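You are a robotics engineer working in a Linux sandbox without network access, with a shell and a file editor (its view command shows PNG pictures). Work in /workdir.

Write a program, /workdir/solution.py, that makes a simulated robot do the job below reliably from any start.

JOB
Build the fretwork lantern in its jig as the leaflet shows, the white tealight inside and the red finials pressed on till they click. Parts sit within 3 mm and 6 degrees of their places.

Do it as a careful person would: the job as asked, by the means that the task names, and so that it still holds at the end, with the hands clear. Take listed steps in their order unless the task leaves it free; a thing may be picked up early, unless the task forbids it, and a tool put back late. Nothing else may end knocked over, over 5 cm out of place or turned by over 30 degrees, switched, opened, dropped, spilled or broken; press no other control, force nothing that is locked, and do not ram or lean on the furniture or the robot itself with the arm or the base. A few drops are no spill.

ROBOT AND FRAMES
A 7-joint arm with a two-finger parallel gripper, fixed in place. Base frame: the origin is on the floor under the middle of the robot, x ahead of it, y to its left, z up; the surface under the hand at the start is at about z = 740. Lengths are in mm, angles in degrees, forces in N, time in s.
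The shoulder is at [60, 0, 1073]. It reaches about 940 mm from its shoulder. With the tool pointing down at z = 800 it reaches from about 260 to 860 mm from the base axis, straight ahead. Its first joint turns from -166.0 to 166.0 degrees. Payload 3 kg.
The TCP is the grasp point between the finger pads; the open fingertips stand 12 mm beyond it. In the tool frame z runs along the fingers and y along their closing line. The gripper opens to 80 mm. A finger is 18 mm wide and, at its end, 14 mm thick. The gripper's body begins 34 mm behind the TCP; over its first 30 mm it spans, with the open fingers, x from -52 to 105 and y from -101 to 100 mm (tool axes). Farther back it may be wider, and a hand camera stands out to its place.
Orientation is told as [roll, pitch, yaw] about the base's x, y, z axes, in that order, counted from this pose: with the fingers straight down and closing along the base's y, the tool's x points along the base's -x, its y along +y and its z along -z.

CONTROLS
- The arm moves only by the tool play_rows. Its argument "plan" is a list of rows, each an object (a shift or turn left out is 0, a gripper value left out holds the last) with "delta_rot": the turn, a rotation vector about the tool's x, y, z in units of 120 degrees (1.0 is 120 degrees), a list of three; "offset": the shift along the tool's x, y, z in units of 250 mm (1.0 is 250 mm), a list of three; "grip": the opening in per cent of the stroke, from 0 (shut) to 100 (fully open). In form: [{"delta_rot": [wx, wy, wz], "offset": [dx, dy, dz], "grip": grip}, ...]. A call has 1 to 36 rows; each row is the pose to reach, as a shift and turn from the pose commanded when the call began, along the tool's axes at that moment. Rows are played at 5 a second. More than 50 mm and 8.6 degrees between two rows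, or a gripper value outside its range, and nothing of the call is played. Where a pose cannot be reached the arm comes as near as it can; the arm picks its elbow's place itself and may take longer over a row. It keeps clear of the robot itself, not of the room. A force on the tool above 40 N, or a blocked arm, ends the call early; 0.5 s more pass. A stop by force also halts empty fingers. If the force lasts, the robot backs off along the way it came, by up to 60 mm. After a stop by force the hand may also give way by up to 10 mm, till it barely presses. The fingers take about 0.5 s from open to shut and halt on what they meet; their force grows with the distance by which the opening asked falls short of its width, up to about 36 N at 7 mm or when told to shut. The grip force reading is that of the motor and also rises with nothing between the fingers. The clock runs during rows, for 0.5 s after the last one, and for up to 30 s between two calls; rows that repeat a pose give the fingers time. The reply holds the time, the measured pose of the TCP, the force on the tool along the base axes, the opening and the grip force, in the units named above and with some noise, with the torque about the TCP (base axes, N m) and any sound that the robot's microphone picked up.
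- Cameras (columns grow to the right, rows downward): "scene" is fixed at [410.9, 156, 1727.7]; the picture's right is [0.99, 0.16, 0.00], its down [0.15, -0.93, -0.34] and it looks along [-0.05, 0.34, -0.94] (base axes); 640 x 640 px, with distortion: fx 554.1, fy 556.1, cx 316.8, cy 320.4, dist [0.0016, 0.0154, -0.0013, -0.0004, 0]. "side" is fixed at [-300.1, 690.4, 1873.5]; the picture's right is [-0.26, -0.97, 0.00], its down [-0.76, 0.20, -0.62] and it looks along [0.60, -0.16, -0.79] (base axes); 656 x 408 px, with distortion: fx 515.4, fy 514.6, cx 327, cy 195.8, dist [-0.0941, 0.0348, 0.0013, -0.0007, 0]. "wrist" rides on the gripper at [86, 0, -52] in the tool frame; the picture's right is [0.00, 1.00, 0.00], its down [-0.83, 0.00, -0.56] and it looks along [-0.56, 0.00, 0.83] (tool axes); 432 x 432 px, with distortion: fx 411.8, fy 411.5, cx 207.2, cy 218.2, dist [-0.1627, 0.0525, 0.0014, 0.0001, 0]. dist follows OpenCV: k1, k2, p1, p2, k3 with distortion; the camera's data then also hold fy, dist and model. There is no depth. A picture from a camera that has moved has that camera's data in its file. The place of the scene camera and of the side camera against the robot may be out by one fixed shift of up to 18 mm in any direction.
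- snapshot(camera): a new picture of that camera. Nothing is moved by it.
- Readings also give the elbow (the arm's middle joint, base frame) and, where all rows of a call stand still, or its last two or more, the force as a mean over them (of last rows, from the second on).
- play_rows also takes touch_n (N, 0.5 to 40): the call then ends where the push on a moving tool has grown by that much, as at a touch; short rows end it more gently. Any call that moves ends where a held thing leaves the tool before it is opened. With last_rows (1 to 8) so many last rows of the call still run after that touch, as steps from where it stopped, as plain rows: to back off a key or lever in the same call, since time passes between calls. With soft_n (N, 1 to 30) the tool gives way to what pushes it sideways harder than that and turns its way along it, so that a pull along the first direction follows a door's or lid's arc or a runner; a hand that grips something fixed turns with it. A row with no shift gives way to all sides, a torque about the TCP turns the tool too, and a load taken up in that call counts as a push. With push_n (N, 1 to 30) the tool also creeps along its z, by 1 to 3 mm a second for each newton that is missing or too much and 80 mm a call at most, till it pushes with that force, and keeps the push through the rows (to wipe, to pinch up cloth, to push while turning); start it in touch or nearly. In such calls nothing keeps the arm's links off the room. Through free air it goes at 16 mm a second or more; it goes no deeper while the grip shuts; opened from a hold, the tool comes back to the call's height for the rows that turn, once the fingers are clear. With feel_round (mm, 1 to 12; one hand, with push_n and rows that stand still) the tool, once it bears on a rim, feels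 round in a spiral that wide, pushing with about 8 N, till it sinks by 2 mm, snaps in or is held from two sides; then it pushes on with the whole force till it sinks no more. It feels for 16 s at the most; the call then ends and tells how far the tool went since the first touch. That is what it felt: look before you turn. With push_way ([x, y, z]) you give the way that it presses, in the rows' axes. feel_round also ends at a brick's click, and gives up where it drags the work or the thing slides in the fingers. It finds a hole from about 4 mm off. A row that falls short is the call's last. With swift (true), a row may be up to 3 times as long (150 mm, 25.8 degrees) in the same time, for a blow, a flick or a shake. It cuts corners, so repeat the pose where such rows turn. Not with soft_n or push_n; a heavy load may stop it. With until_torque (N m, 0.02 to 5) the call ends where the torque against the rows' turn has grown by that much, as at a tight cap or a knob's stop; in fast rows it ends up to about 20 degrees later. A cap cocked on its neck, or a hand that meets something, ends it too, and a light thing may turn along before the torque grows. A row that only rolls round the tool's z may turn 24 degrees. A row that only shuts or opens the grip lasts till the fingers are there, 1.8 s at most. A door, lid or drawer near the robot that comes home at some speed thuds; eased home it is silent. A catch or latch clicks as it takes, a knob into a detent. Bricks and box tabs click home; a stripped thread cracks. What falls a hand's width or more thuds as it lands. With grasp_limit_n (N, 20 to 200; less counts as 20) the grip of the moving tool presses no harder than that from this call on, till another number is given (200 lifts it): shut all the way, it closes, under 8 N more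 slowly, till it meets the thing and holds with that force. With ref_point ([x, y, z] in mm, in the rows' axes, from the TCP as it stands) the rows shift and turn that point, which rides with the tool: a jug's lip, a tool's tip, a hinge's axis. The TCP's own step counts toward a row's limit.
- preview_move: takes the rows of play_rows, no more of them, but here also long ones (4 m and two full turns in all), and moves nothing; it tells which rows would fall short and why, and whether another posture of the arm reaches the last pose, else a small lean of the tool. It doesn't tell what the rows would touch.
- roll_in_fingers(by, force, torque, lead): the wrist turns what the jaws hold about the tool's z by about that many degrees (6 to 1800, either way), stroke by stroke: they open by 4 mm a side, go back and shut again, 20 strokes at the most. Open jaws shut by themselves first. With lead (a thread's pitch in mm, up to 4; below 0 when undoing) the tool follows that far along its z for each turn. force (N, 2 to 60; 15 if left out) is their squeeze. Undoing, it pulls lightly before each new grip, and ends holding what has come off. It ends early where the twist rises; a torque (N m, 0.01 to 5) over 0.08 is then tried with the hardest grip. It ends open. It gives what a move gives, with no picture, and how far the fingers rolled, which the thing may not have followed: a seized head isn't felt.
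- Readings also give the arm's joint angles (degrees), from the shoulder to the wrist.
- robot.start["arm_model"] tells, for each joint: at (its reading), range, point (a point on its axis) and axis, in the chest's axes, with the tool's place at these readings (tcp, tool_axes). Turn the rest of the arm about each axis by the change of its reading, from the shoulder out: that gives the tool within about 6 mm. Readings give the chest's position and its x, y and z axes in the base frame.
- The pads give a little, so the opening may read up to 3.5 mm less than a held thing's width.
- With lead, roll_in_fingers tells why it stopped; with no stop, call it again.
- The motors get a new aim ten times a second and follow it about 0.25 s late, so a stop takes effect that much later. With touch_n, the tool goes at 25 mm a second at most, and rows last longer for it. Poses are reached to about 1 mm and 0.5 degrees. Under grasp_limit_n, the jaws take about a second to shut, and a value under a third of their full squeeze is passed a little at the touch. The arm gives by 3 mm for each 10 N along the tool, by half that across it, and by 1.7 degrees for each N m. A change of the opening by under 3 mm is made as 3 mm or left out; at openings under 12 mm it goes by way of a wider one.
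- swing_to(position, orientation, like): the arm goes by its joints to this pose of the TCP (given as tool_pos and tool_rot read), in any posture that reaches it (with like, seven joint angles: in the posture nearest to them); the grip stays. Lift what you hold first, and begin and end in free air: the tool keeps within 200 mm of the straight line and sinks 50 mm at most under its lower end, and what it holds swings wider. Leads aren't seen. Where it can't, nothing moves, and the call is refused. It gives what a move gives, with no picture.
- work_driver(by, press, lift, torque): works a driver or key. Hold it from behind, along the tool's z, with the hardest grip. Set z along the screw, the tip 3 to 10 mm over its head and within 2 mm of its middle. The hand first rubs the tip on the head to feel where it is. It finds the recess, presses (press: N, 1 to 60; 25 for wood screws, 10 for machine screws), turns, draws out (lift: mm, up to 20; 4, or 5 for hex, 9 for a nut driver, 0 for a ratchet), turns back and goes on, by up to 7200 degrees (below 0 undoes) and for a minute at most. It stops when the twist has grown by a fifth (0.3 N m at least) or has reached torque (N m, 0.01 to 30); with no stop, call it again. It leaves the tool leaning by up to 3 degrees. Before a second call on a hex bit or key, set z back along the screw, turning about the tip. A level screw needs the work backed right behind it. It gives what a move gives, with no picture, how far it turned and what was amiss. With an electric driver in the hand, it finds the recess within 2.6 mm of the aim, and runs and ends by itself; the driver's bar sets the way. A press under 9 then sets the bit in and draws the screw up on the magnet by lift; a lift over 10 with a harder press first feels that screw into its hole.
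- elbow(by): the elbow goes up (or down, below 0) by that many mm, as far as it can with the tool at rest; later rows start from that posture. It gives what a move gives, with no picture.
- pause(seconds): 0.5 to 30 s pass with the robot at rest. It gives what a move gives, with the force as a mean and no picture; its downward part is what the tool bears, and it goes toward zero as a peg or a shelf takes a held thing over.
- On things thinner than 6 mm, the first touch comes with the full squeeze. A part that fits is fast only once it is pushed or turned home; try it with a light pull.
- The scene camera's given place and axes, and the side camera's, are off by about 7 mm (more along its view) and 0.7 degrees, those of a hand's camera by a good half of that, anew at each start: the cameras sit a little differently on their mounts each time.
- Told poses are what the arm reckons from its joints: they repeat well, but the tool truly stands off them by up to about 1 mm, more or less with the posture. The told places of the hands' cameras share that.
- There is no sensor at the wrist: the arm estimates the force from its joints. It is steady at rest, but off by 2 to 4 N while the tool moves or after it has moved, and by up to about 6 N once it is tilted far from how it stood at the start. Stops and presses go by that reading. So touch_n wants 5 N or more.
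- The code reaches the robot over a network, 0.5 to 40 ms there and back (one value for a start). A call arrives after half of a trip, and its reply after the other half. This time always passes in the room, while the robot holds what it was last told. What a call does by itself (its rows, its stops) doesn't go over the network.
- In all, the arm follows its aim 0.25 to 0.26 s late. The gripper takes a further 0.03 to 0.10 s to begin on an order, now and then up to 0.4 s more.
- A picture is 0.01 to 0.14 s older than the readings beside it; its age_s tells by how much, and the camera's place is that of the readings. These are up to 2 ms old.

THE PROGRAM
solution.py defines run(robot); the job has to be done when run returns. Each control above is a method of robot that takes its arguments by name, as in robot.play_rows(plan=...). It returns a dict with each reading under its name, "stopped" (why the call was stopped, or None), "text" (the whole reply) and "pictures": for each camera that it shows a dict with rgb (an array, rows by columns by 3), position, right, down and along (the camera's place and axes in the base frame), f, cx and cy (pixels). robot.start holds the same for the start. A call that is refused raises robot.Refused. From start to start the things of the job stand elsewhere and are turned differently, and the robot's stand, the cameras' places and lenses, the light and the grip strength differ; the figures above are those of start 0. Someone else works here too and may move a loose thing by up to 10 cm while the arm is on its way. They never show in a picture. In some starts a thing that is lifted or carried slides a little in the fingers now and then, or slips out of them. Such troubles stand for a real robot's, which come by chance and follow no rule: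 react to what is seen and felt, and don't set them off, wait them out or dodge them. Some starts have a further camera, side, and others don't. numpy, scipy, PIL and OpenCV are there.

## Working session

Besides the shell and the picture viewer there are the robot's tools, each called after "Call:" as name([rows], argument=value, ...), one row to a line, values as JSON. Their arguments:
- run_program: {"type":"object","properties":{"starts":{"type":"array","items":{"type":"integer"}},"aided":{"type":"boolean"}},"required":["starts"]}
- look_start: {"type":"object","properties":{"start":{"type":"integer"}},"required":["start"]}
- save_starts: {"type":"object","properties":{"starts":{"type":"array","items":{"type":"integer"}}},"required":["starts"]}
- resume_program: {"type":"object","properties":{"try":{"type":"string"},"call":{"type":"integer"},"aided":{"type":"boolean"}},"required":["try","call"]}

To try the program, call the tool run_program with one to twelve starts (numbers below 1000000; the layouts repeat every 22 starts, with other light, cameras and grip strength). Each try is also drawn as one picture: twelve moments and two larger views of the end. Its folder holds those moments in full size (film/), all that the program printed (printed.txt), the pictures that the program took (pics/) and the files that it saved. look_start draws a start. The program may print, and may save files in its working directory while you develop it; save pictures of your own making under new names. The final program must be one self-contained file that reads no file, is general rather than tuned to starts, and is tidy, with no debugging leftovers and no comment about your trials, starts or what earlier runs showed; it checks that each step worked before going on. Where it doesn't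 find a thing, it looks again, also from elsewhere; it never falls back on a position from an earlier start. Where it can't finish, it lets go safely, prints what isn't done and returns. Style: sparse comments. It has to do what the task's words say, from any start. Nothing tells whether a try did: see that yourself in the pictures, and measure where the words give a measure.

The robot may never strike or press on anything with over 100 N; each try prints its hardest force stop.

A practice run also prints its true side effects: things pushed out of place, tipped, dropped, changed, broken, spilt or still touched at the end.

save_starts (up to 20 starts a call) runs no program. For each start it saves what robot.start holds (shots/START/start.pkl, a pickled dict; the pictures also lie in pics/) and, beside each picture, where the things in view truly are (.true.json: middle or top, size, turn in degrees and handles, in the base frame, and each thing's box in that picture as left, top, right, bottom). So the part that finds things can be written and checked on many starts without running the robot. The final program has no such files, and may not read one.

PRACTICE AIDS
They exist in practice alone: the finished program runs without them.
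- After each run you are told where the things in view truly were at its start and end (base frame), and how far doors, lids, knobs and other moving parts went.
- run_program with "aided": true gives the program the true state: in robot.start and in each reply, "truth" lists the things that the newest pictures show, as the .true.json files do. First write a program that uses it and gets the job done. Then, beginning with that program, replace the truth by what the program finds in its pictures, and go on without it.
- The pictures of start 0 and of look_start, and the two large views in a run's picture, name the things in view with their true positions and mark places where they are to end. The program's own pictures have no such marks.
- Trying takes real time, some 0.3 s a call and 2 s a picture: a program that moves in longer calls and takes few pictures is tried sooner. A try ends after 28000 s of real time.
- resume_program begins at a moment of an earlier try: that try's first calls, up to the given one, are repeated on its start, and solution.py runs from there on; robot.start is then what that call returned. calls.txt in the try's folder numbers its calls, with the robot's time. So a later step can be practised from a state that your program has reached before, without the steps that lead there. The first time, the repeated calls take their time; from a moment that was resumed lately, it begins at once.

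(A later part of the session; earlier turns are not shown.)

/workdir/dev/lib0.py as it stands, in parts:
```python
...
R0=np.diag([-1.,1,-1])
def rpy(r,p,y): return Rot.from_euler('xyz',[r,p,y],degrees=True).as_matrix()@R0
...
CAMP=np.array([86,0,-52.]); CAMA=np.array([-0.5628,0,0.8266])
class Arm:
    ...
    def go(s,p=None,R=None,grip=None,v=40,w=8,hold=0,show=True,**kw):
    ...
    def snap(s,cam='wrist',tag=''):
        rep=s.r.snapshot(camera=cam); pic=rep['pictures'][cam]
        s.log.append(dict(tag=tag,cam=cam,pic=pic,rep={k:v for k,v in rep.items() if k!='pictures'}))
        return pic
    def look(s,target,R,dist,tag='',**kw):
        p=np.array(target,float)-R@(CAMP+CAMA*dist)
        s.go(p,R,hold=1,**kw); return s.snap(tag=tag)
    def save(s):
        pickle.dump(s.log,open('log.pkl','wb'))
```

```bash
cd /workdir; ls runs/003_start1 runs/003_start1/*/; head -c 3800 runs/003_start1/printed.txt; head -5 runs/003_start1/calls.txt | cut -c1-300
cat > w/mont.py <<'E'
import sys,pickle,cv2,numpy as np
def mont(ims,cols,out,size=None,labels=None):
    r=[]
    for i,im in enumerate(ims):
        im=np.ascontiguousarray(im)
        if size: im=cv2.resize(im,(size,size),interpolation=cv2.INTER_CUBIC)
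        if labels: cv2.putText(im,str(labels[i]),(4,18),0,.6,(255,255,0),2)
        r.append(im)
    while len(r)%cols: r.append(np.zeros_like(r[0]))
    cv2.imwrite(out,np.vstack([np.hstack(r[i:i+cols]) for i in range(0,len(r),cols)])[:,:,::-1])
if __name__=='__main__':
    L=pickle.load(open(sys.argv[1],'rb')); idx=eval(sys.argv[2])
    mont([L[i]['pic']['rgb'] for i in idx],int(sys.argv[3]),'w/a.png',int(sys.argv[4]),[f"{i} {L[i]['tag']}" for i in idx])
E
python3 w/mont.py runs/003_start1/log.pkl "range(2,11)" 3 600
```

```text
runs/003_start1:
calls.txt
film
film.png
log.pkl
pics
printed.txt
solution.py

runs/003_start1/film/:
00_0s.png
01_2s.png
02_8s.png
03_8s.png
04_13s.png
05_21s.png
06_26s.png
07_31s.png
08_37s.png
09_37s.png
10_43s.png
11_44s.png

runs/003_start1/pics/:
000_scene.json
000_scene.png
000_side.json
000_side.png
000_wrist.json
000_wrist.png
002_scene.json
002_scene.png
003_side.json
003_side.png
005_wrist.json
005_wrist.png
007_wrist.json
007_wrist.png
009_wrist.json
009_wrist.png
013_wrist.json
013_wrist.png
017_wrist.json
017_wrist.png
019_wrist.json
019_wrist.png
021_wrist.json
021_wrist.png
024_wrist.json
024_wrist.png
027_wrist.json
027_wrist.png
030_wrist.json
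030_wrist.png
034_wrist.json
034_wrist.png
037_wrist.json
037_wrist.png
040_wrist.json
040_wrist.png
043_wrist.json
043_wrist.png
046_wrist.json
046_wrist.png
['Refused', 'start']
go [ 520.   40. 1020.] err [-0.3  0.5  0.1] [-0.1 -0.   0.1] F [-0.2, -0.4, -0.8] T [-0.03, 0.05, 0.13] w 80.0 0.0 q [-11.9, -11.6, 16.6, 139.1, 4.1, 52.0, 1.9] t 1.9 None [] 0.6
clock: 1.9
tool_pos: [519.7, 40.5, 1020.1]
tool_rot: [-0.1, 0.0, 0.1]
contact_force: [-0.2, -0.4, -0.8]
wrist_torque: [-0.03, 0.05, 0.13]
width: 80.0
grasp_force: 0.0
joint angles: [-11.9, -11.6, 16.6, 139.1, 4.1, 52.0, 1.9]
elbow: [79.0, 19.8, 1398.1]
joints allow a turn about the tool's z of: [120.0, -210.0]
chest position: [0.0, -0.0, 1073.1]
chest axes: [[1.0, 0.0001, 0.0], [-0.0001, 1.0, 0.0001], [0.0, -0.0001, 1.0]]
dict_keys(['stopped', 'text', 'clock', 'tool_pos', 'tool_rot', 'contact_force', 'wrist_torque', 'width', 'grasp_force', 'joint angles', 'elbow', "joints allow a turn about the tool's z of", 'chest position', 'chest axes', 'truth', 'pictures'])
go [604.7  40.  924.9] err [-0.17 -0.1  -0.32] [-0.   0.   0.1] F [-0.2, 0.2, -0.7] T [-0.14, 0.03, 0.12] w 80.0 0.0 q [-11.8, 11.9, 16.1, 127.4, -4.9, 41.2, 7.5] t 3.5 None [] 0.5
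{'stopped': None, 'text': 'taken', 'taken': '', 'truth': [{'name': 'white tealight', 'centre': [808.0, -306.0, 748.0], 'size': [38.0, 38.0, 17.0], 'yaw': 159.0, 'tilt': 0, 'foot_top_z': [740.0, 757.0]}, {'name': 'lantern roof', 'centre': [690.0, -169.0, 755.0], 'size': [130.0, 130.0, 30.0], 'yaw': -110.0, 'tilt': 0, 'foot_top_z': [740.0, 770.0]}, {'name': 'grooved post', 'centre': [581.0, 210.0, 815.0], 'size': [20.0, 20.0, 139.0], 'yaw': -90.0, 'tilt': 0, 'foot_top_z': [745.0, 884.0]}, {'name': 'fretwork panel', 'centre': [581.0, 330.0, 794.0], 'size': [85.0, 4.0, 100.0], 'yaw': -90.0, 'tilt': 0, 'foot_top_z': [744.0, 843.0]}, {'name': 'grooved post', 'centre': [637.0, 210.0, 815.0], 'size': [20.0, 20.0, 139.0], 'yaw': 0.0, 'tilt': 0, 'foot_top_z': [745.0, 884.0]}, {'name': 'fretwork panel', 'centre': [637.0, 330.0, 794.0], 'size': [85.0, 4.0, 100.0], 'yaw': -90.0, 'tilt': 0, 'foot_top_z': [744.0, 843.0]}, {'name': 'grooved post', 'centre': [693.0, 210.0, 815.0], 'size': [20.0, 20.0, 139.0], 'yaw': 0.0, 'tilt': 0, 'foot_top_z': [745.0, 884.0]}, {'name': 'fretwork panel', 'centre': [693.0, 330.0, 794.0], 'size': [85.0, 4.0, 100.0], 'yaw': -90.0, 'tilt': 0, 'foot_top_z': [744.0, 843.0]}, {'name': 'grooved post', 'centre': [749.0, 210.0, 815.0], 'size': [20.0, 20.0, 139.0], 'yaw': -90.0, 'tilt': 0, 'foot_top_z': [745.0, 884.0]}, {'name': 'fretwork panel', 'centre': [749.0, 330.0, 794.0], 'size': [85.0, 4.0, 100.0], 'yaw': -90.0, 'tilt': 0, 'foot_top_z': [744.0, 843.0]}, {'name': 'red finial', 'centre': [524.0, 137.0, 750.0], 'size': [20.0, 20.0, 25.0], 'yaw': -105.0, 'tilt': 90, 'foot_top_z': [740.0, 760.0]}, {'name': 'red finial', 'centre': [475.0, 81.0, 750.0], 'size': [20.0, 20.0, 25.0], 'yaw': 159.0, 'tilt': 90, 'foot_top_z': [740.0, 760.0]}, {'name': 'red finial', 'centre':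 [442.0, -27.0, 750.0], 'size': [20.0, 20.0, 25.0], 'yaw': 1.0, 'tilt': 90, 'foot_top_z': [740.0, 760.0]}, {'name': 'red finial', 'centre': [527.0, -159.0, 750.0], 'size': [20.0, 20.0, 25.0], 'yaw': 42.0, 'tilt': 90, 'foot_top_z': [740.0, 760.0]}, {'name': 'lantern base', 'centre': [665.0, 40.0, 751.0], 'size': [130.0, 130.0, 22.0], 'yaw': -90.0, 'tilt': 0, 'foot_top_z': [740.0, 762.0]}, {'name': 'leaflet', 'centre': [915.0, -18.0, 873.0], 'size': [420.0, 193.0, 265.0], 'yaw': -92.0, 'tilt': 0, 'foot_top_z': [740.0, 1005.0]}]}
go [678.8  40.  877.6] err [-0.3   0.2  -0.47] [0.19 0.1  0.03] F [0.5, -0.6, 2.1] T [-0.01, -0.01, 0.09] w 80.0 0.1 q [-8.1, 37.8, 13.9, 91.4, -7.1, 71.9, 7.8] t 4.8 None [] 0.4
go [616.6 -10.  834. ] err [-0.28 -0.7   0.31] [0.2 0.1 0.1] F [0.4, 0.0, 1.3] T [-0.16, 0.01, 0.03] w 80.0 0.1 q [-14.0, 24.2, 12.3, 125.6, -9.3, 31.2, 5.1] t 6.2 None [] 0.4
go [ 560.    0. 1000.] err [-0.7  0.  -0.4] [ 0.1  0. 1 1.9 s play_rows
2 1.9 s snapshot
3 2.0 s snapshot
4 3.5 s play_rows
5 3.5 s snapshot
```

View /workdir/w/a.png

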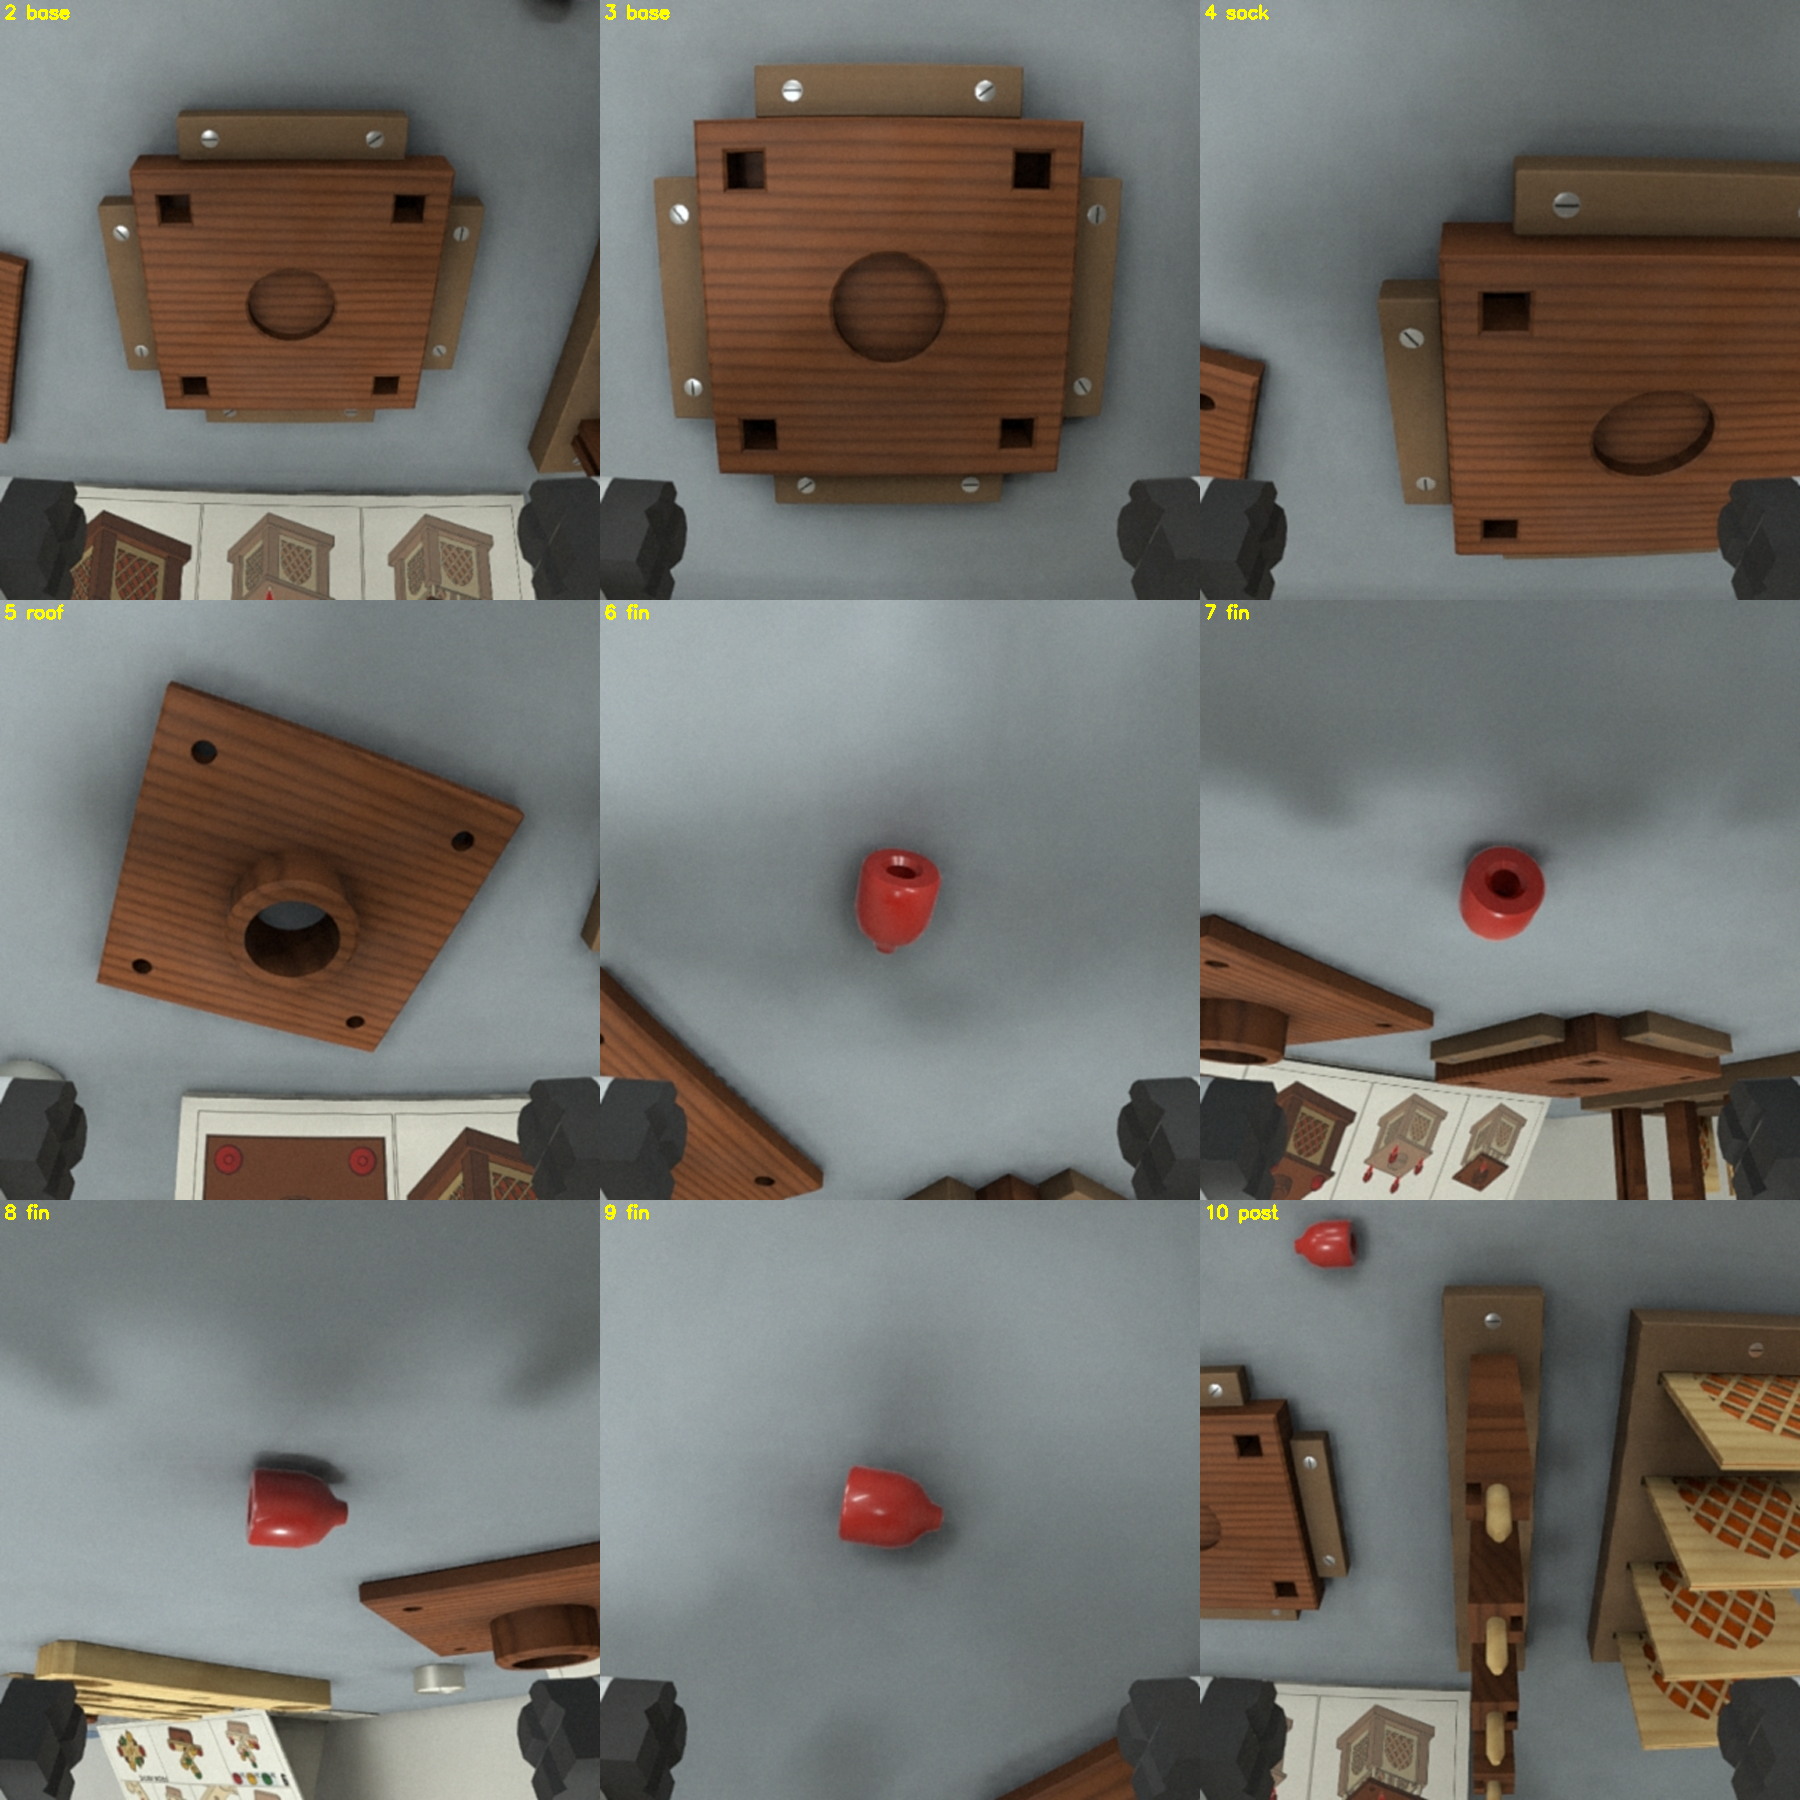

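```bash
cd /workdir; python3 w/mont.py runs/003_start1/log.pkl "range(11,17)" 3 640; python3 -c "
import cv2,numpy as np
a=cv2.imread('runs/003_start1/pics/002_scene.png');b=cv2.imread('runs/003_start1/pics/003_side.png')
cv2.imwrite('w/b.png',np.hstack([a,cv2.resize(b,(1029,640))]))"
```

```text
(no output)
```

View /workdir/w/a.png

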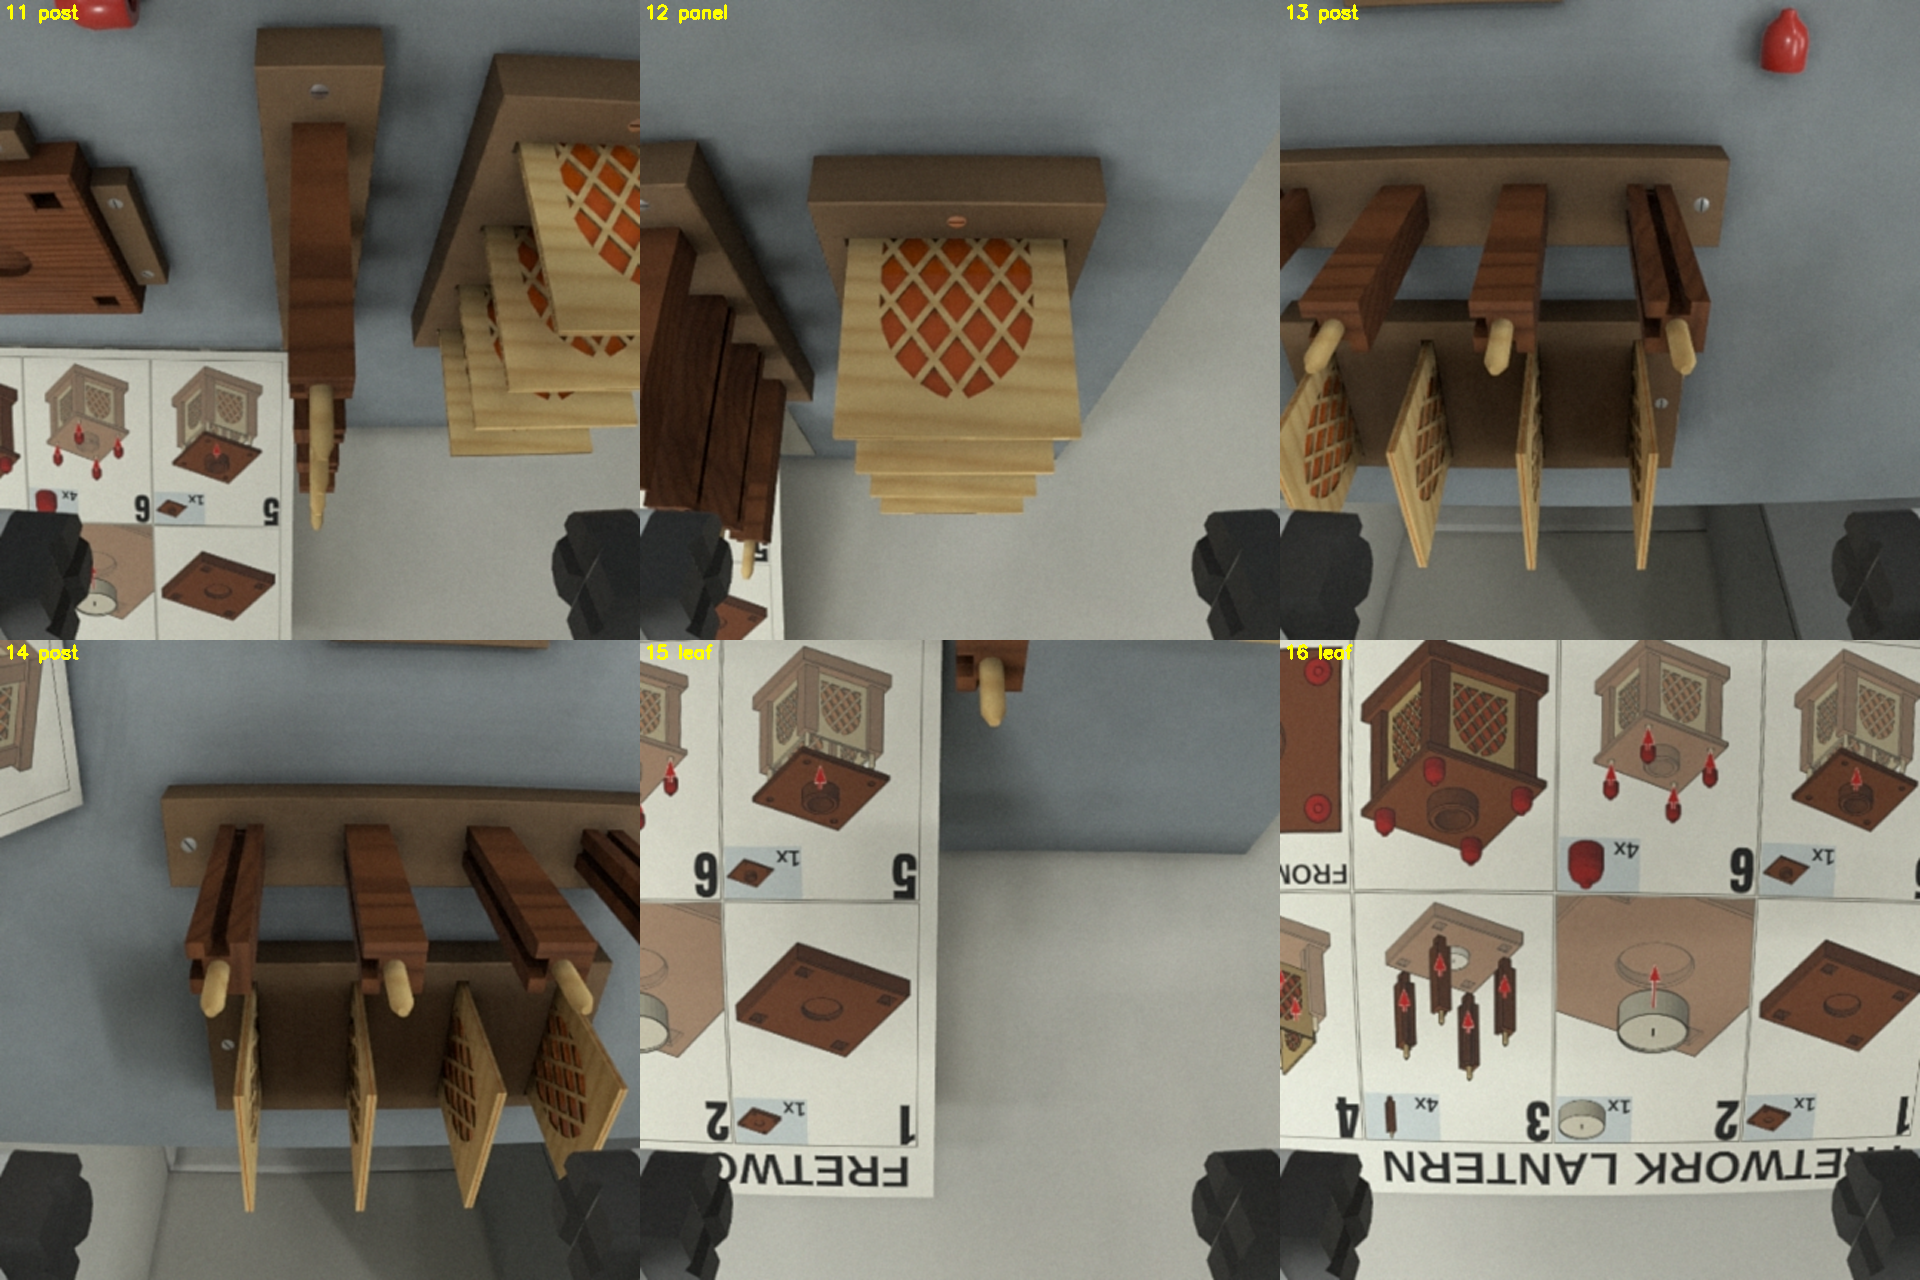

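View /workdir/w/b.png

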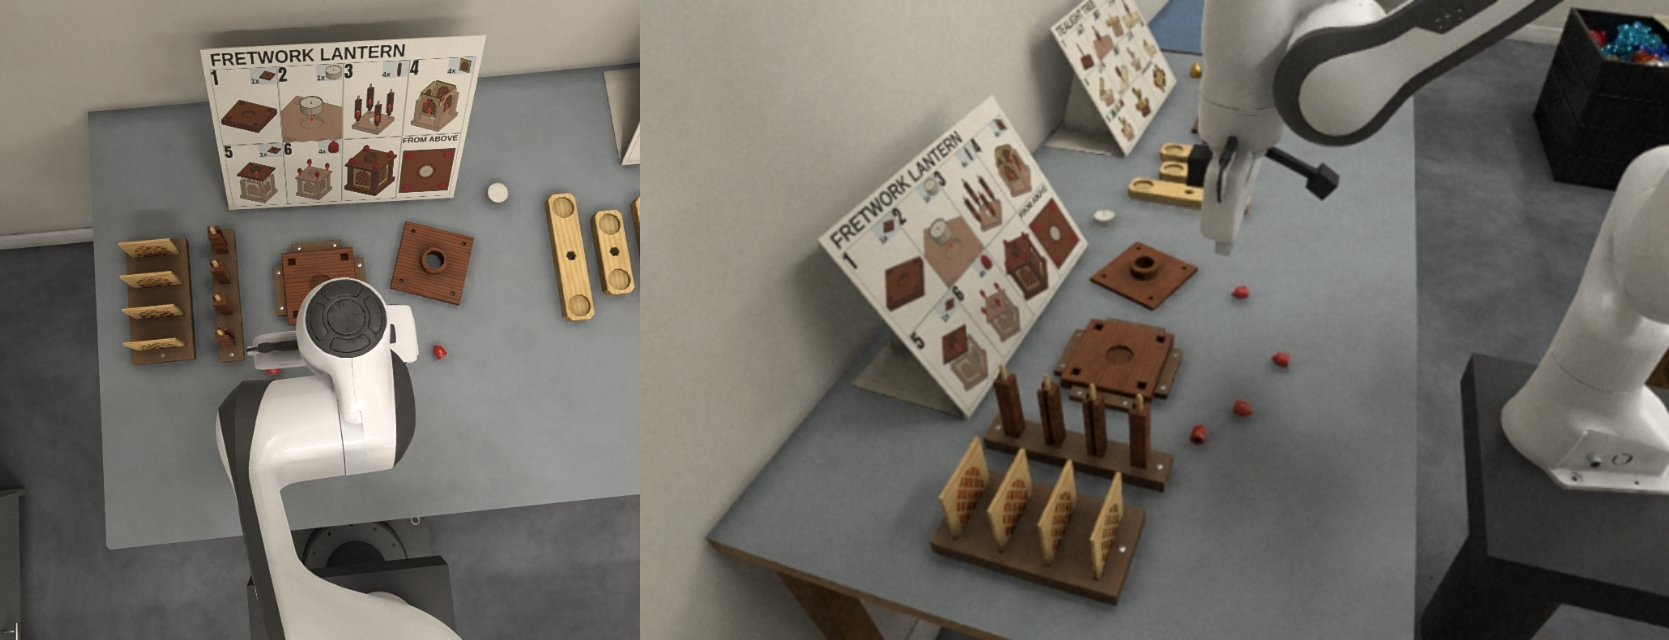

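```bash
cd /workdir; cat > dev/e2.py <<'E'
def run(robot):
    a=Arm(robot)
    a.go([560,40,1000],rpy(0,0,0),show=False)
    B=[665,40,762]
    for yaw,pit,d in [(0,0,240),(0,25,220),(-45,10,230),(-90,10,240),(45,10,230),(90,10,240),(135,0,240),(180,0,240)]:
        a.go(a.cp+[0,0,max(0,960-a.cp[2])],show=False)
        R=rpy(0,pit,yaw); p=np.array(B)-R@(CAMP+CAMA*d)
        a.go([p[0],p[1],960],R,show=False)
        a.look(B,R,d,'base',show=False)
    a.go(a.cp+[0,0,100],show=False)
    a.go([600,100,1000],rpy(0,0,90),show=False)
    a.go([581,210,920],rpy(0,0,0),grip=50,show=False)
    a.look([609,210,862],rpy(0,20,0),150,'ptop',show=False)
    a.go([581,210,920],rpy(0,0,0),grip=50,hold=1); a.snap(tag='above')
    a.go([581,210,853],v=20,hold=1); a.snap(tag='around')
    a.go(grip=0,hold=2); a.snap(tag='held')
    a.go([581,210,883],v=10); a.snap(tag='lifted')
    a.go([581,210,950],v=20); 
    a.go([500,-50,950],hold=1); a.snap(tag='carry')
    a.go([480,-250,800],rpy(0,70,0),hold=1); a.snap(tag='tilt')
    a.go([480,-250,785],rpy(0,75,0),hold=1,touch_n=6); a.snap(tag='tilt')
    a.go(grip=80,hold=2); a.snap(tag='rel')
    a.go(a.cp+[0,0,100])
    t=[x for x in a.snap(cam='scene') and a.log[-1]['rep']['truth'] if x['name']=='grooved post' and x['tilt']>30][0]; print(t)
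    c=np.array(t['centre'])
    a.go(a.cp+[0,0,50],rpy(0,0,0))
    a.look(c,rpy(0,30,0),190,'lying')
    a.look(c+[-55,0,0],rpy(0,0,0),150,'lying')
    a.look(c+[-55,0,0],rpy(0,33,0),150,'lying')
    a.look(c+[55,0,0],rpy(0,33,0),150,'lying')
    a.save()
E
cat dev/lib0.py dev/e2.py > solution.py
```

```text
(no output)
```

Call:
run_program(starts=[1], aided=true)

```text
start 1: the program ran to its end; ended at 66 s after 66 calls; force stops 0; side effects: none; picture: runs/004_start1/film.png
truly, at the start (base frame, mm): white tealight middle [808.0, -306.0, 748.0], turned 159.0 degrees; lantern roof middle [690.0, -169.0, 755.0], turned -110.0 degrees; grooved post middle [581.0, 210.0, 815.0], turned -90.0 degrees; fretwork panel middle [581.0, 330.0, 794.0], turned -90.0 degrees; grooved post middle [637.0, 210.0, 815.0], turned 0.0 degrees; fretwork panel middle [637.0, 330.0, 794.0], turned -90.0 degrees; grooved post middle [693.0, 210.0, 815.0], turned 0.0 degrees; fretwork panel middle [693.0, 330.0, 794.0], turned -90.0 degrees; grooved post middle [749.0, 210.0, 815.0], turned -90.0 degrees; fretwork panel middle [749.0, 330.0, 794.0], turned -90.0 degrees; red finial middle [524.0, 137.0, 750.0], turned -105.0 degrees; red finial middle [475.0, 81.0, 750.0], turned 159.0 degrees; red finial middle [442.0, -27.0, 750.0], turned 1.0 degrees; red finial middle [527.0, -159.0, 750.0], turned 42.0 degrees; lantern base middle [665.0, 40.0, 751.0], turned -90.0 degrees
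truly, at the end (base frame, mm): white tealight middle [808.0, -306.0, 748.0], turned 159.0 degrees; lantern roof middle [690.0, -169.0, 755.0], turned -110.0 degrees; grooved post middle [444.0, -248.0, 750.0], turned -90.0 degrees; fretwork panel middle [581.0, 330.0, 794.0], turned -90.0 degrees; grooved post middle [637.0, 210.0, 815.0], turned 0.0 degrees; fretwork panel middle [637.0, 330.0, 794.0], turned -90.0 degrees; grooved post middle [693.0, 210.0, 815.0], turned 0.0 degrees; fretwork panel middle [693.0, 330.0, 794.0], turned -90.0 degrees; grooved post middle [749.0, 210.0, 815.0], turned -90.0 degrees; fretwork panel middle [749.0, 330.0, 794.0], turned -90.0 degrees; red finial middle [524.0, 137.0, 750.0], turned -105.0 degrees; red finial middle [475.0, 81.0, 750.0], turned 159.0 degrees; red finial middle [442.0, -27.0, 750.0], turned 1.0 degrees; red finial middle [527.0, -159.0, 750.0], turned 42.0 degrees; long pine arm middle [675.0, -420.0, 751.0], turned 0.0 degrees; short pine arm middle [675.0, -500.0, 751.0], turned 0.0 degrees
0. 853.] err [ 0.1 -0.1  0.3] [ 0.1  0.2 -0.1] F [-0.1, 0.7, 0.7] T [-0.26, 0.04, 0.18] w 19.8 26.1 q [-3.0, 24.1, 24.4, 124.3, -16.8, 34.8, 33.6] t 45.9 None [] 0.8
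go [581. 210. 883.] err [ 0.4 -0.3 -0.2] [ 0.1  0.2 -0.2] F [0.4, -1.8, 0.0] T [0.08, 0.07, -0.02] w 19.8 25.9 q [-4.2, 20.4, 26.0, 124.4, -14.0, 38.1, 31.7] t 47.0 None [] 1.0
go [581. 210. 950.] err [-0.1 -0.5 -0.4] [ 0.1  0.2 -0.2] F [-0.4, -0.8, -1.3] T [0.04, -0.03, 0.02] w 19.8 26.0 q [-5.9, 12.7, 28.3, 123.2, -8.1, 46.1, 27.7] t 48.4 None [] 1.1
go [500. -50. 950.] err [ 0.  -0.7  0.2] [-0.1  0.3 -0.2] F [-0.6, 0.2, 0.6] T [-0.2, -0.03, 0.07] w 19.8 25.8 q [-20.6, -7.0, 14.2, 146.4, 2.5, 40.7, -8.2] t 50.5 None [] 1.8
go [ 480. -250.  800.] err [-0.6 -0.   0.7] [-0.1   0.2   0.18] F [-0.1, 1.0, 3.0] T [0.04, -0.39, 0.42] w 19.8 26.1 q [-23.7, 56.4, 3.3, 81.4, -23.2, 110.5, -13.5] t 53.0 None [] 2.5
go [ 480. -250.  785.] err [-0.2 -0.3  0.1] [-0.05  0.1   0.09] F [-0.7, 0.7, 2.8] T [0.12, -0.32, 0.34] w 19.8 25.4 q [-22.5, 62.4, 2.3, 74.7, -23.7, 115.6, -14.3] t 54.4 None [] 1.1
go [ 480. -250.  785.] err [-0.2 -0.3  0.2] [-0.05  0.1  -0.01] F [-0.8, 0.6, 3.1] T [0.13, -0.3, 0.34] w 80.0 0.2 q [-22.5, 62.4, 2.3, 74.8, -23.7, 115.6, -14.3] t 55.9 None [] 0.5
go [ 480. -250.  885.] err [-0.7 -0.3  0.9] [-0.03 -0.1  -0.  ] F [0.8, 0.2, 3.8] T [0.23, -0.36, 0.2] w 80.0 0.1 q [-22.0, 50.1, 2.0, 81.3, -24.0, 120.8, -16.9] t 57.0 None [] 0.3
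{'name': 'grooved post', 'centre': [444.0, -248.0, 750.0], 'size': [20.0, 20.0, 139.0], 'yaw': -90.0, 'tilt': 90, 'foot_top_z': [740.0, 760.0]}
go [ 480. -250.  935.] err [-0.1 -0.6  0.4] [0.2 0.  0. ] F [1.4, 1.7, 0.5] T [-0.24, 0.06, 0.2] w 80.0 0.1 q [-36.2, 1.9, 5.4, 138.5, -0.1, 39.7, -30.8] t 59.6 None [] 0.7
go [ 478.4 -248.   851.4] err [-0.2  -0.7   0.55] [-0.17 -0.    0.2 ] F [-0.8, -0.4, 1.2] T [-0.03, -0.09, 0.13] w 80.0 0.1 q [-32.9, 24.0, 6.8, 118.9, -17.2, 65.9, -15.1] t 61.1 None [] 0.4
go [ 390.6 -248.   822. ] err [-0.18 -0.8   0.11] [ 0.2 -0.2  0.2] F [1.2, -0.2, 0.1] T [-0.15, 0.07, 0.12] w 80.0 0.0 q [-46.0, 9.5, 8.1, 153.3, -3.7, 17.3, -34.7] t 62.6 None [] 0.4
go [ 429.5 -248.   809.5] err [-0.23  0.2   0.28] [ 0.17 -0.   -0.21] F [-0.2, -2.3, 2.2] T [0.03, -0.12, -0.03] w 80.0 0.0 q [-32.2, 25.2, 3.5, 125.5, -18.8, 60.6, -14.6] t 64.4 None [] 0.5
go [ 539.5 -248.   809.5] err [-0.33  0.1  -0.42] [ 0.17 -0.   -0.31] F [1.3, -0.8, 2.5] T [-0.01, 0.07, 0.16] w 80.0 0.1 q [-27.8, 38.0, 4.9, 102.4, -15.9, 71.5, -13.5] t 65.7 None [] 0.4
```

```bash
cd /workdir; python3 w/mont.py runs/004_start1/log.pkl "[8,10,11,13,15,18,19,20,21]" 3 560
```

```text
(no output)
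```

View /workdir/w/a.png

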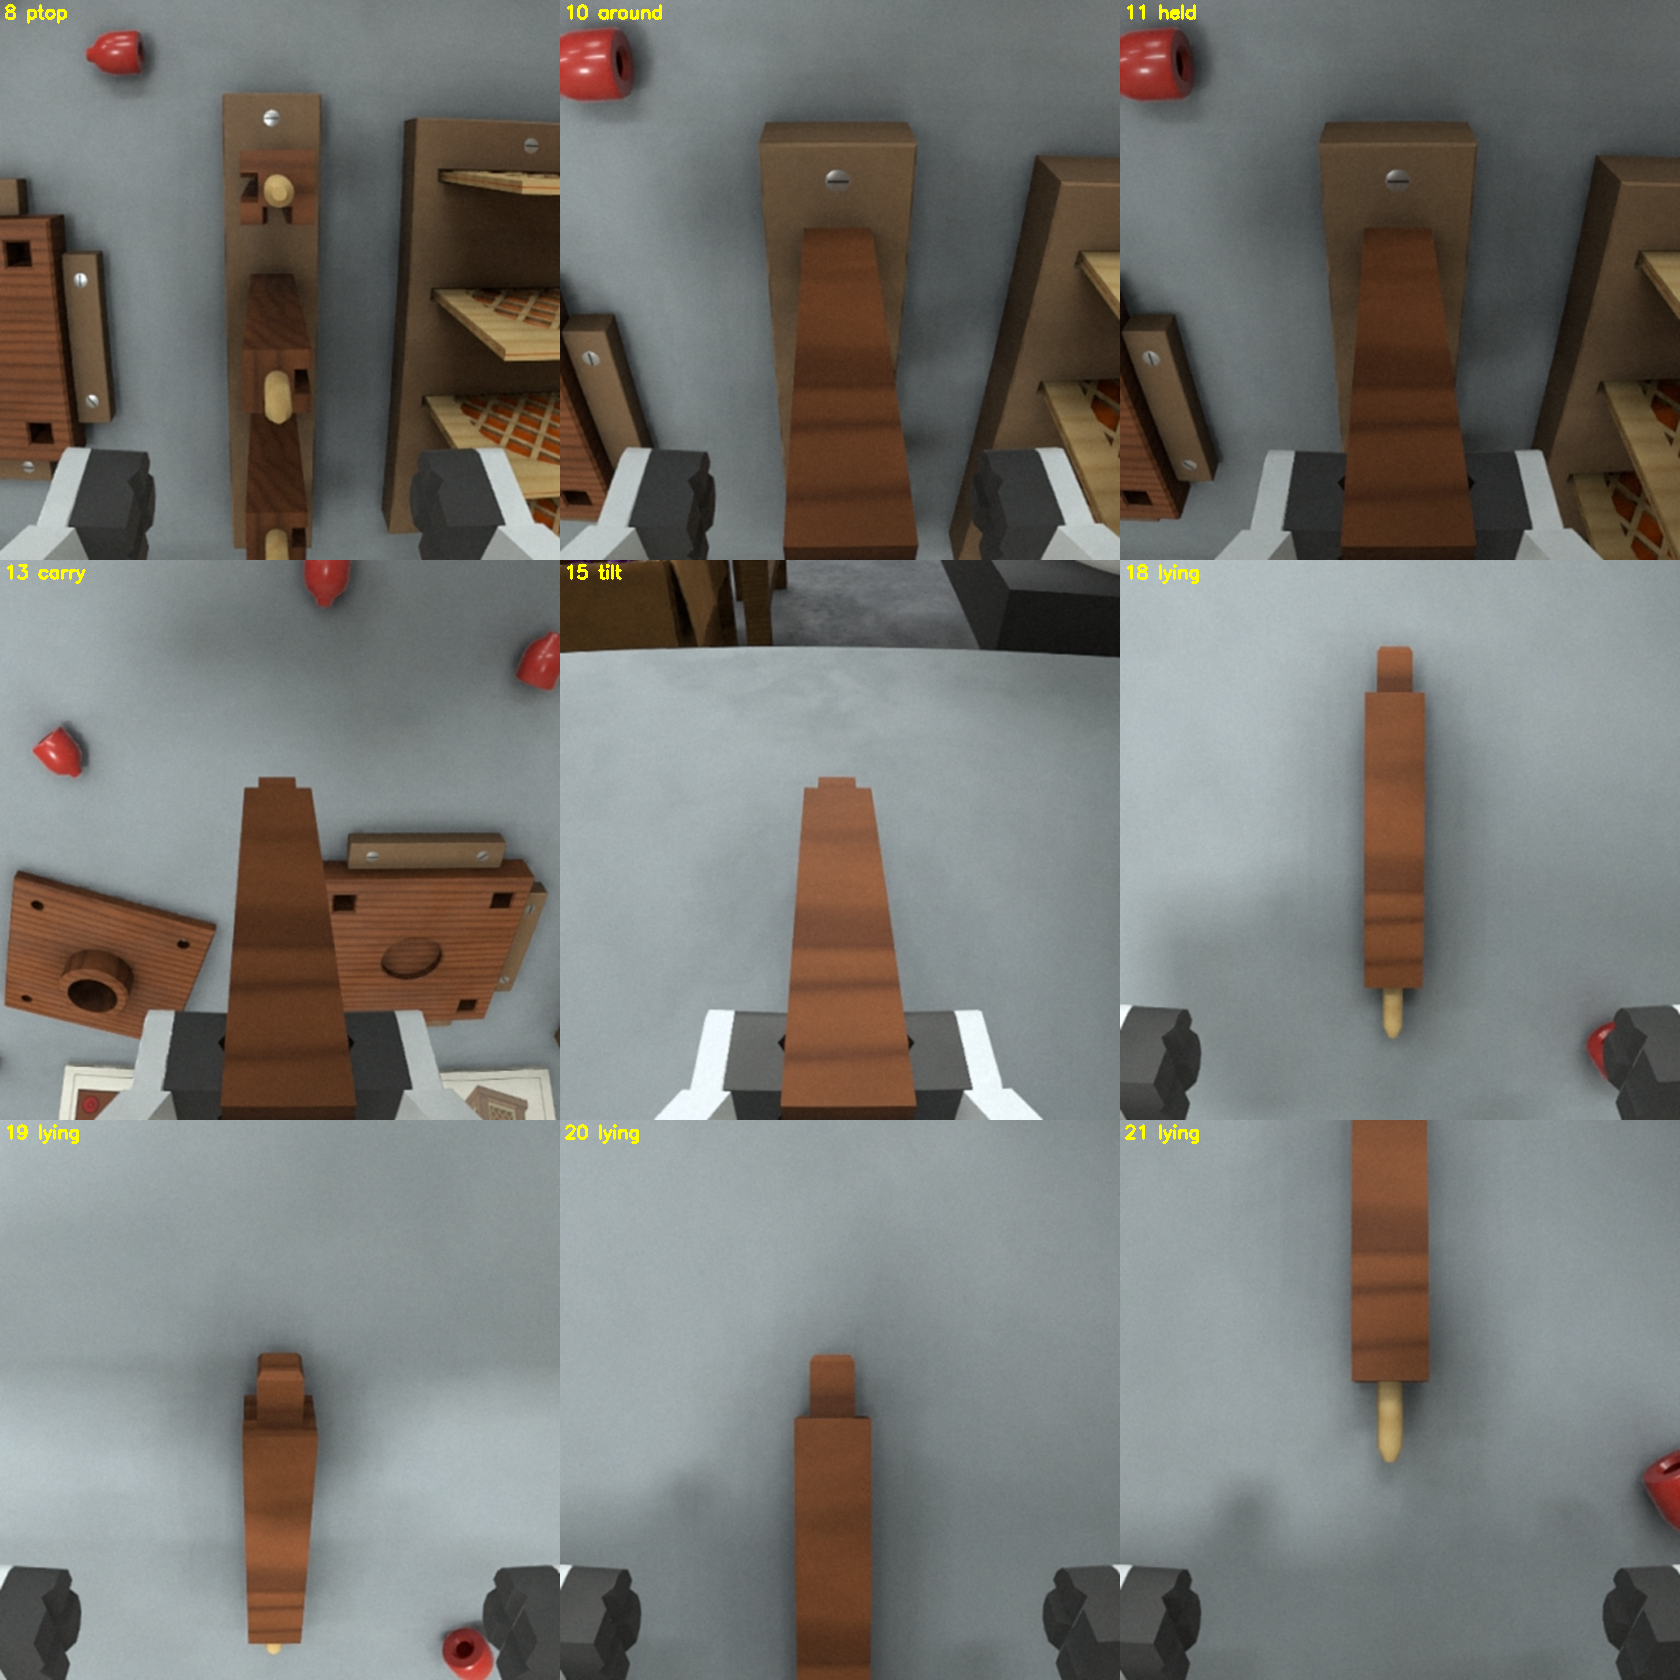

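```bash
cd /workdir; cat > w/cam.py <<'E'
import numpy as np, cv2, pickle
from scipy.spatial.transform import Rotation as Rot
from scipy.optimize import least_squares
from scipy import ndimage as ndi
class Cam:
    def __init__(s,pic,d=np.zeros(6)):
        s.pic=pic; s.rgb=pic['rgb']
        R=np.array([pic['right'],pic['down'],pic['along']],float).T
        u,_,v=np.linalg.svd(R); s.R0=u@v; s.p0=np.array(pic['position'],float)
        s.k=np.array(pic.get('dist',np.zeros(5)),float); s.K=np.array([[pic['f'],0,pic['cx']],[0,pic.get('fy',pic['f']),pic['cy']],[0,0,1]])
        s.set(d)
    def set(s,d):
        s.R=s.R0@Rot.from_rotvec(d[3:],degrees=True).as_matrix(); s.p=s.p0+s.R0@d[:3]; return s
    def proj(s,P):
        c=(np.asarray(P,float)-s.p)@s.R; x=c[...,0]/c[...,2]; y=c[...,1]/c[...,2]; r=x*x+y*y
        k1,k2,p1,p2,k3=s.k; g=1+r*(k1+r*(k2+r*k3))
        return np.stack([(x*g+2*p1*x*y+p2*(r+2*x*x))*s.K[0,0]+s.K[0,2],(y*g+p1*(r+2*y*y)+2*p2*x*y)*s.K[1,1]+s.K[1,2]],-1)
    def ray(s,uv):
        n=cv2.undistortPoints(np.asarray(uv,float).reshape(-1,1,2),s.K,s.k)[:,0]
        return np.c_[n,np.ones(len(n))]@s.R.T
    def onz(s,uv,z):
        r=s.ray(uv); return s.p+r*((z-s.p[2])/r[:,2])[:,None]
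    def ortho(s,o,ex,ey,w,h,res):
        X,Y=np.meshgrid(np.arange(-w,w+1e-6,res),np.arange(-h,h+1e-6,res))
        uv=s.proj(np.array(o)+X[...,None]*ex+Y[...,None]*ey).astype(np.float32)
        return cv2.remap(s.rgb,uv[...,0],uv[...,1],cv2.INTER_CUBIC)
E
cat > w/ba.py <<'E'
from cam import *
from mont import mont
L=pickle.load(open('runs/004_start1/log.pkl','rb'))
cams=[Cam(l['pic']) for l in L[:8]]
o=cams[1].ortho([665,40,752],np.array([1,0,0]),np.array([0,-1,0]),90,90,.25)
S=np.array([[sx*a,sy*b,0] for a,b in[(75,35),(35,75)] for sx in(1,-1) for sy in(1,-1)],float)+[665,40,752]
obs=[]
for i,c in enumerate(cams):
    im=c.rgb.astype(float); f=ndi.gaussian_filter(im[...,2]/(im[...,0]+5),.7)
    lab,n=ndi.label(f>.8)
    for j in range(1,n+1):
        m=lab==j
        if 30<m.sum()<400:
            m=ndi.binary_fill_holes(m); uv=np.array(ndi.center_of_mass(m))[::-1]
            P=c.onz(uv,752)[0]; d=np.linalg.norm(S-P,axis=1)
            if d.min()<12: obs.append((i,d.argmin(),uv))
print(len(obs))
def res(x):
    for c in cams:c.set(x[:6])
    P=x[6:].reshape(8,3)
    return np.concatenate([cams[i].proj(P[j])-uv for i,j,uv in obs]+[x[:3]/30])
r=least_squares(res,np.r_[np.zeros(6),S.ravel()],loss='soft_l1',f_scale=.5)
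print(r.x[:6].round(2),(r.x[6:].reshape(8,3)-[665,40,740]).round(2),np.std(r.fun))
e=r.fun[:-3].reshape(-1,2)
for i in range(8): print(i,e[[k for k,o in enumerate(obs) if o[0]==i]].mean(0).round(2))
res(r.x); np.save('w/d1.npy',r.x[:6])
mont([c.ortho([665,40,762],np.array([1,0,0]),np.array([0,-1,0]),90,90,.3) for c in cams[:6]],3,'w/a.png')
E
PYTHONPATH=w python3 w/ba.py
```

```text
Traceback (most recent call last):
  File "/workdir/w/ba.py", line 1, in <module>
    from cam import *
  File "/workdir/w/cam.py", line 1, in <module>
    import numpy as np, cv2, pickle
ModuleNotFoundError: No module named 'cv2'
```

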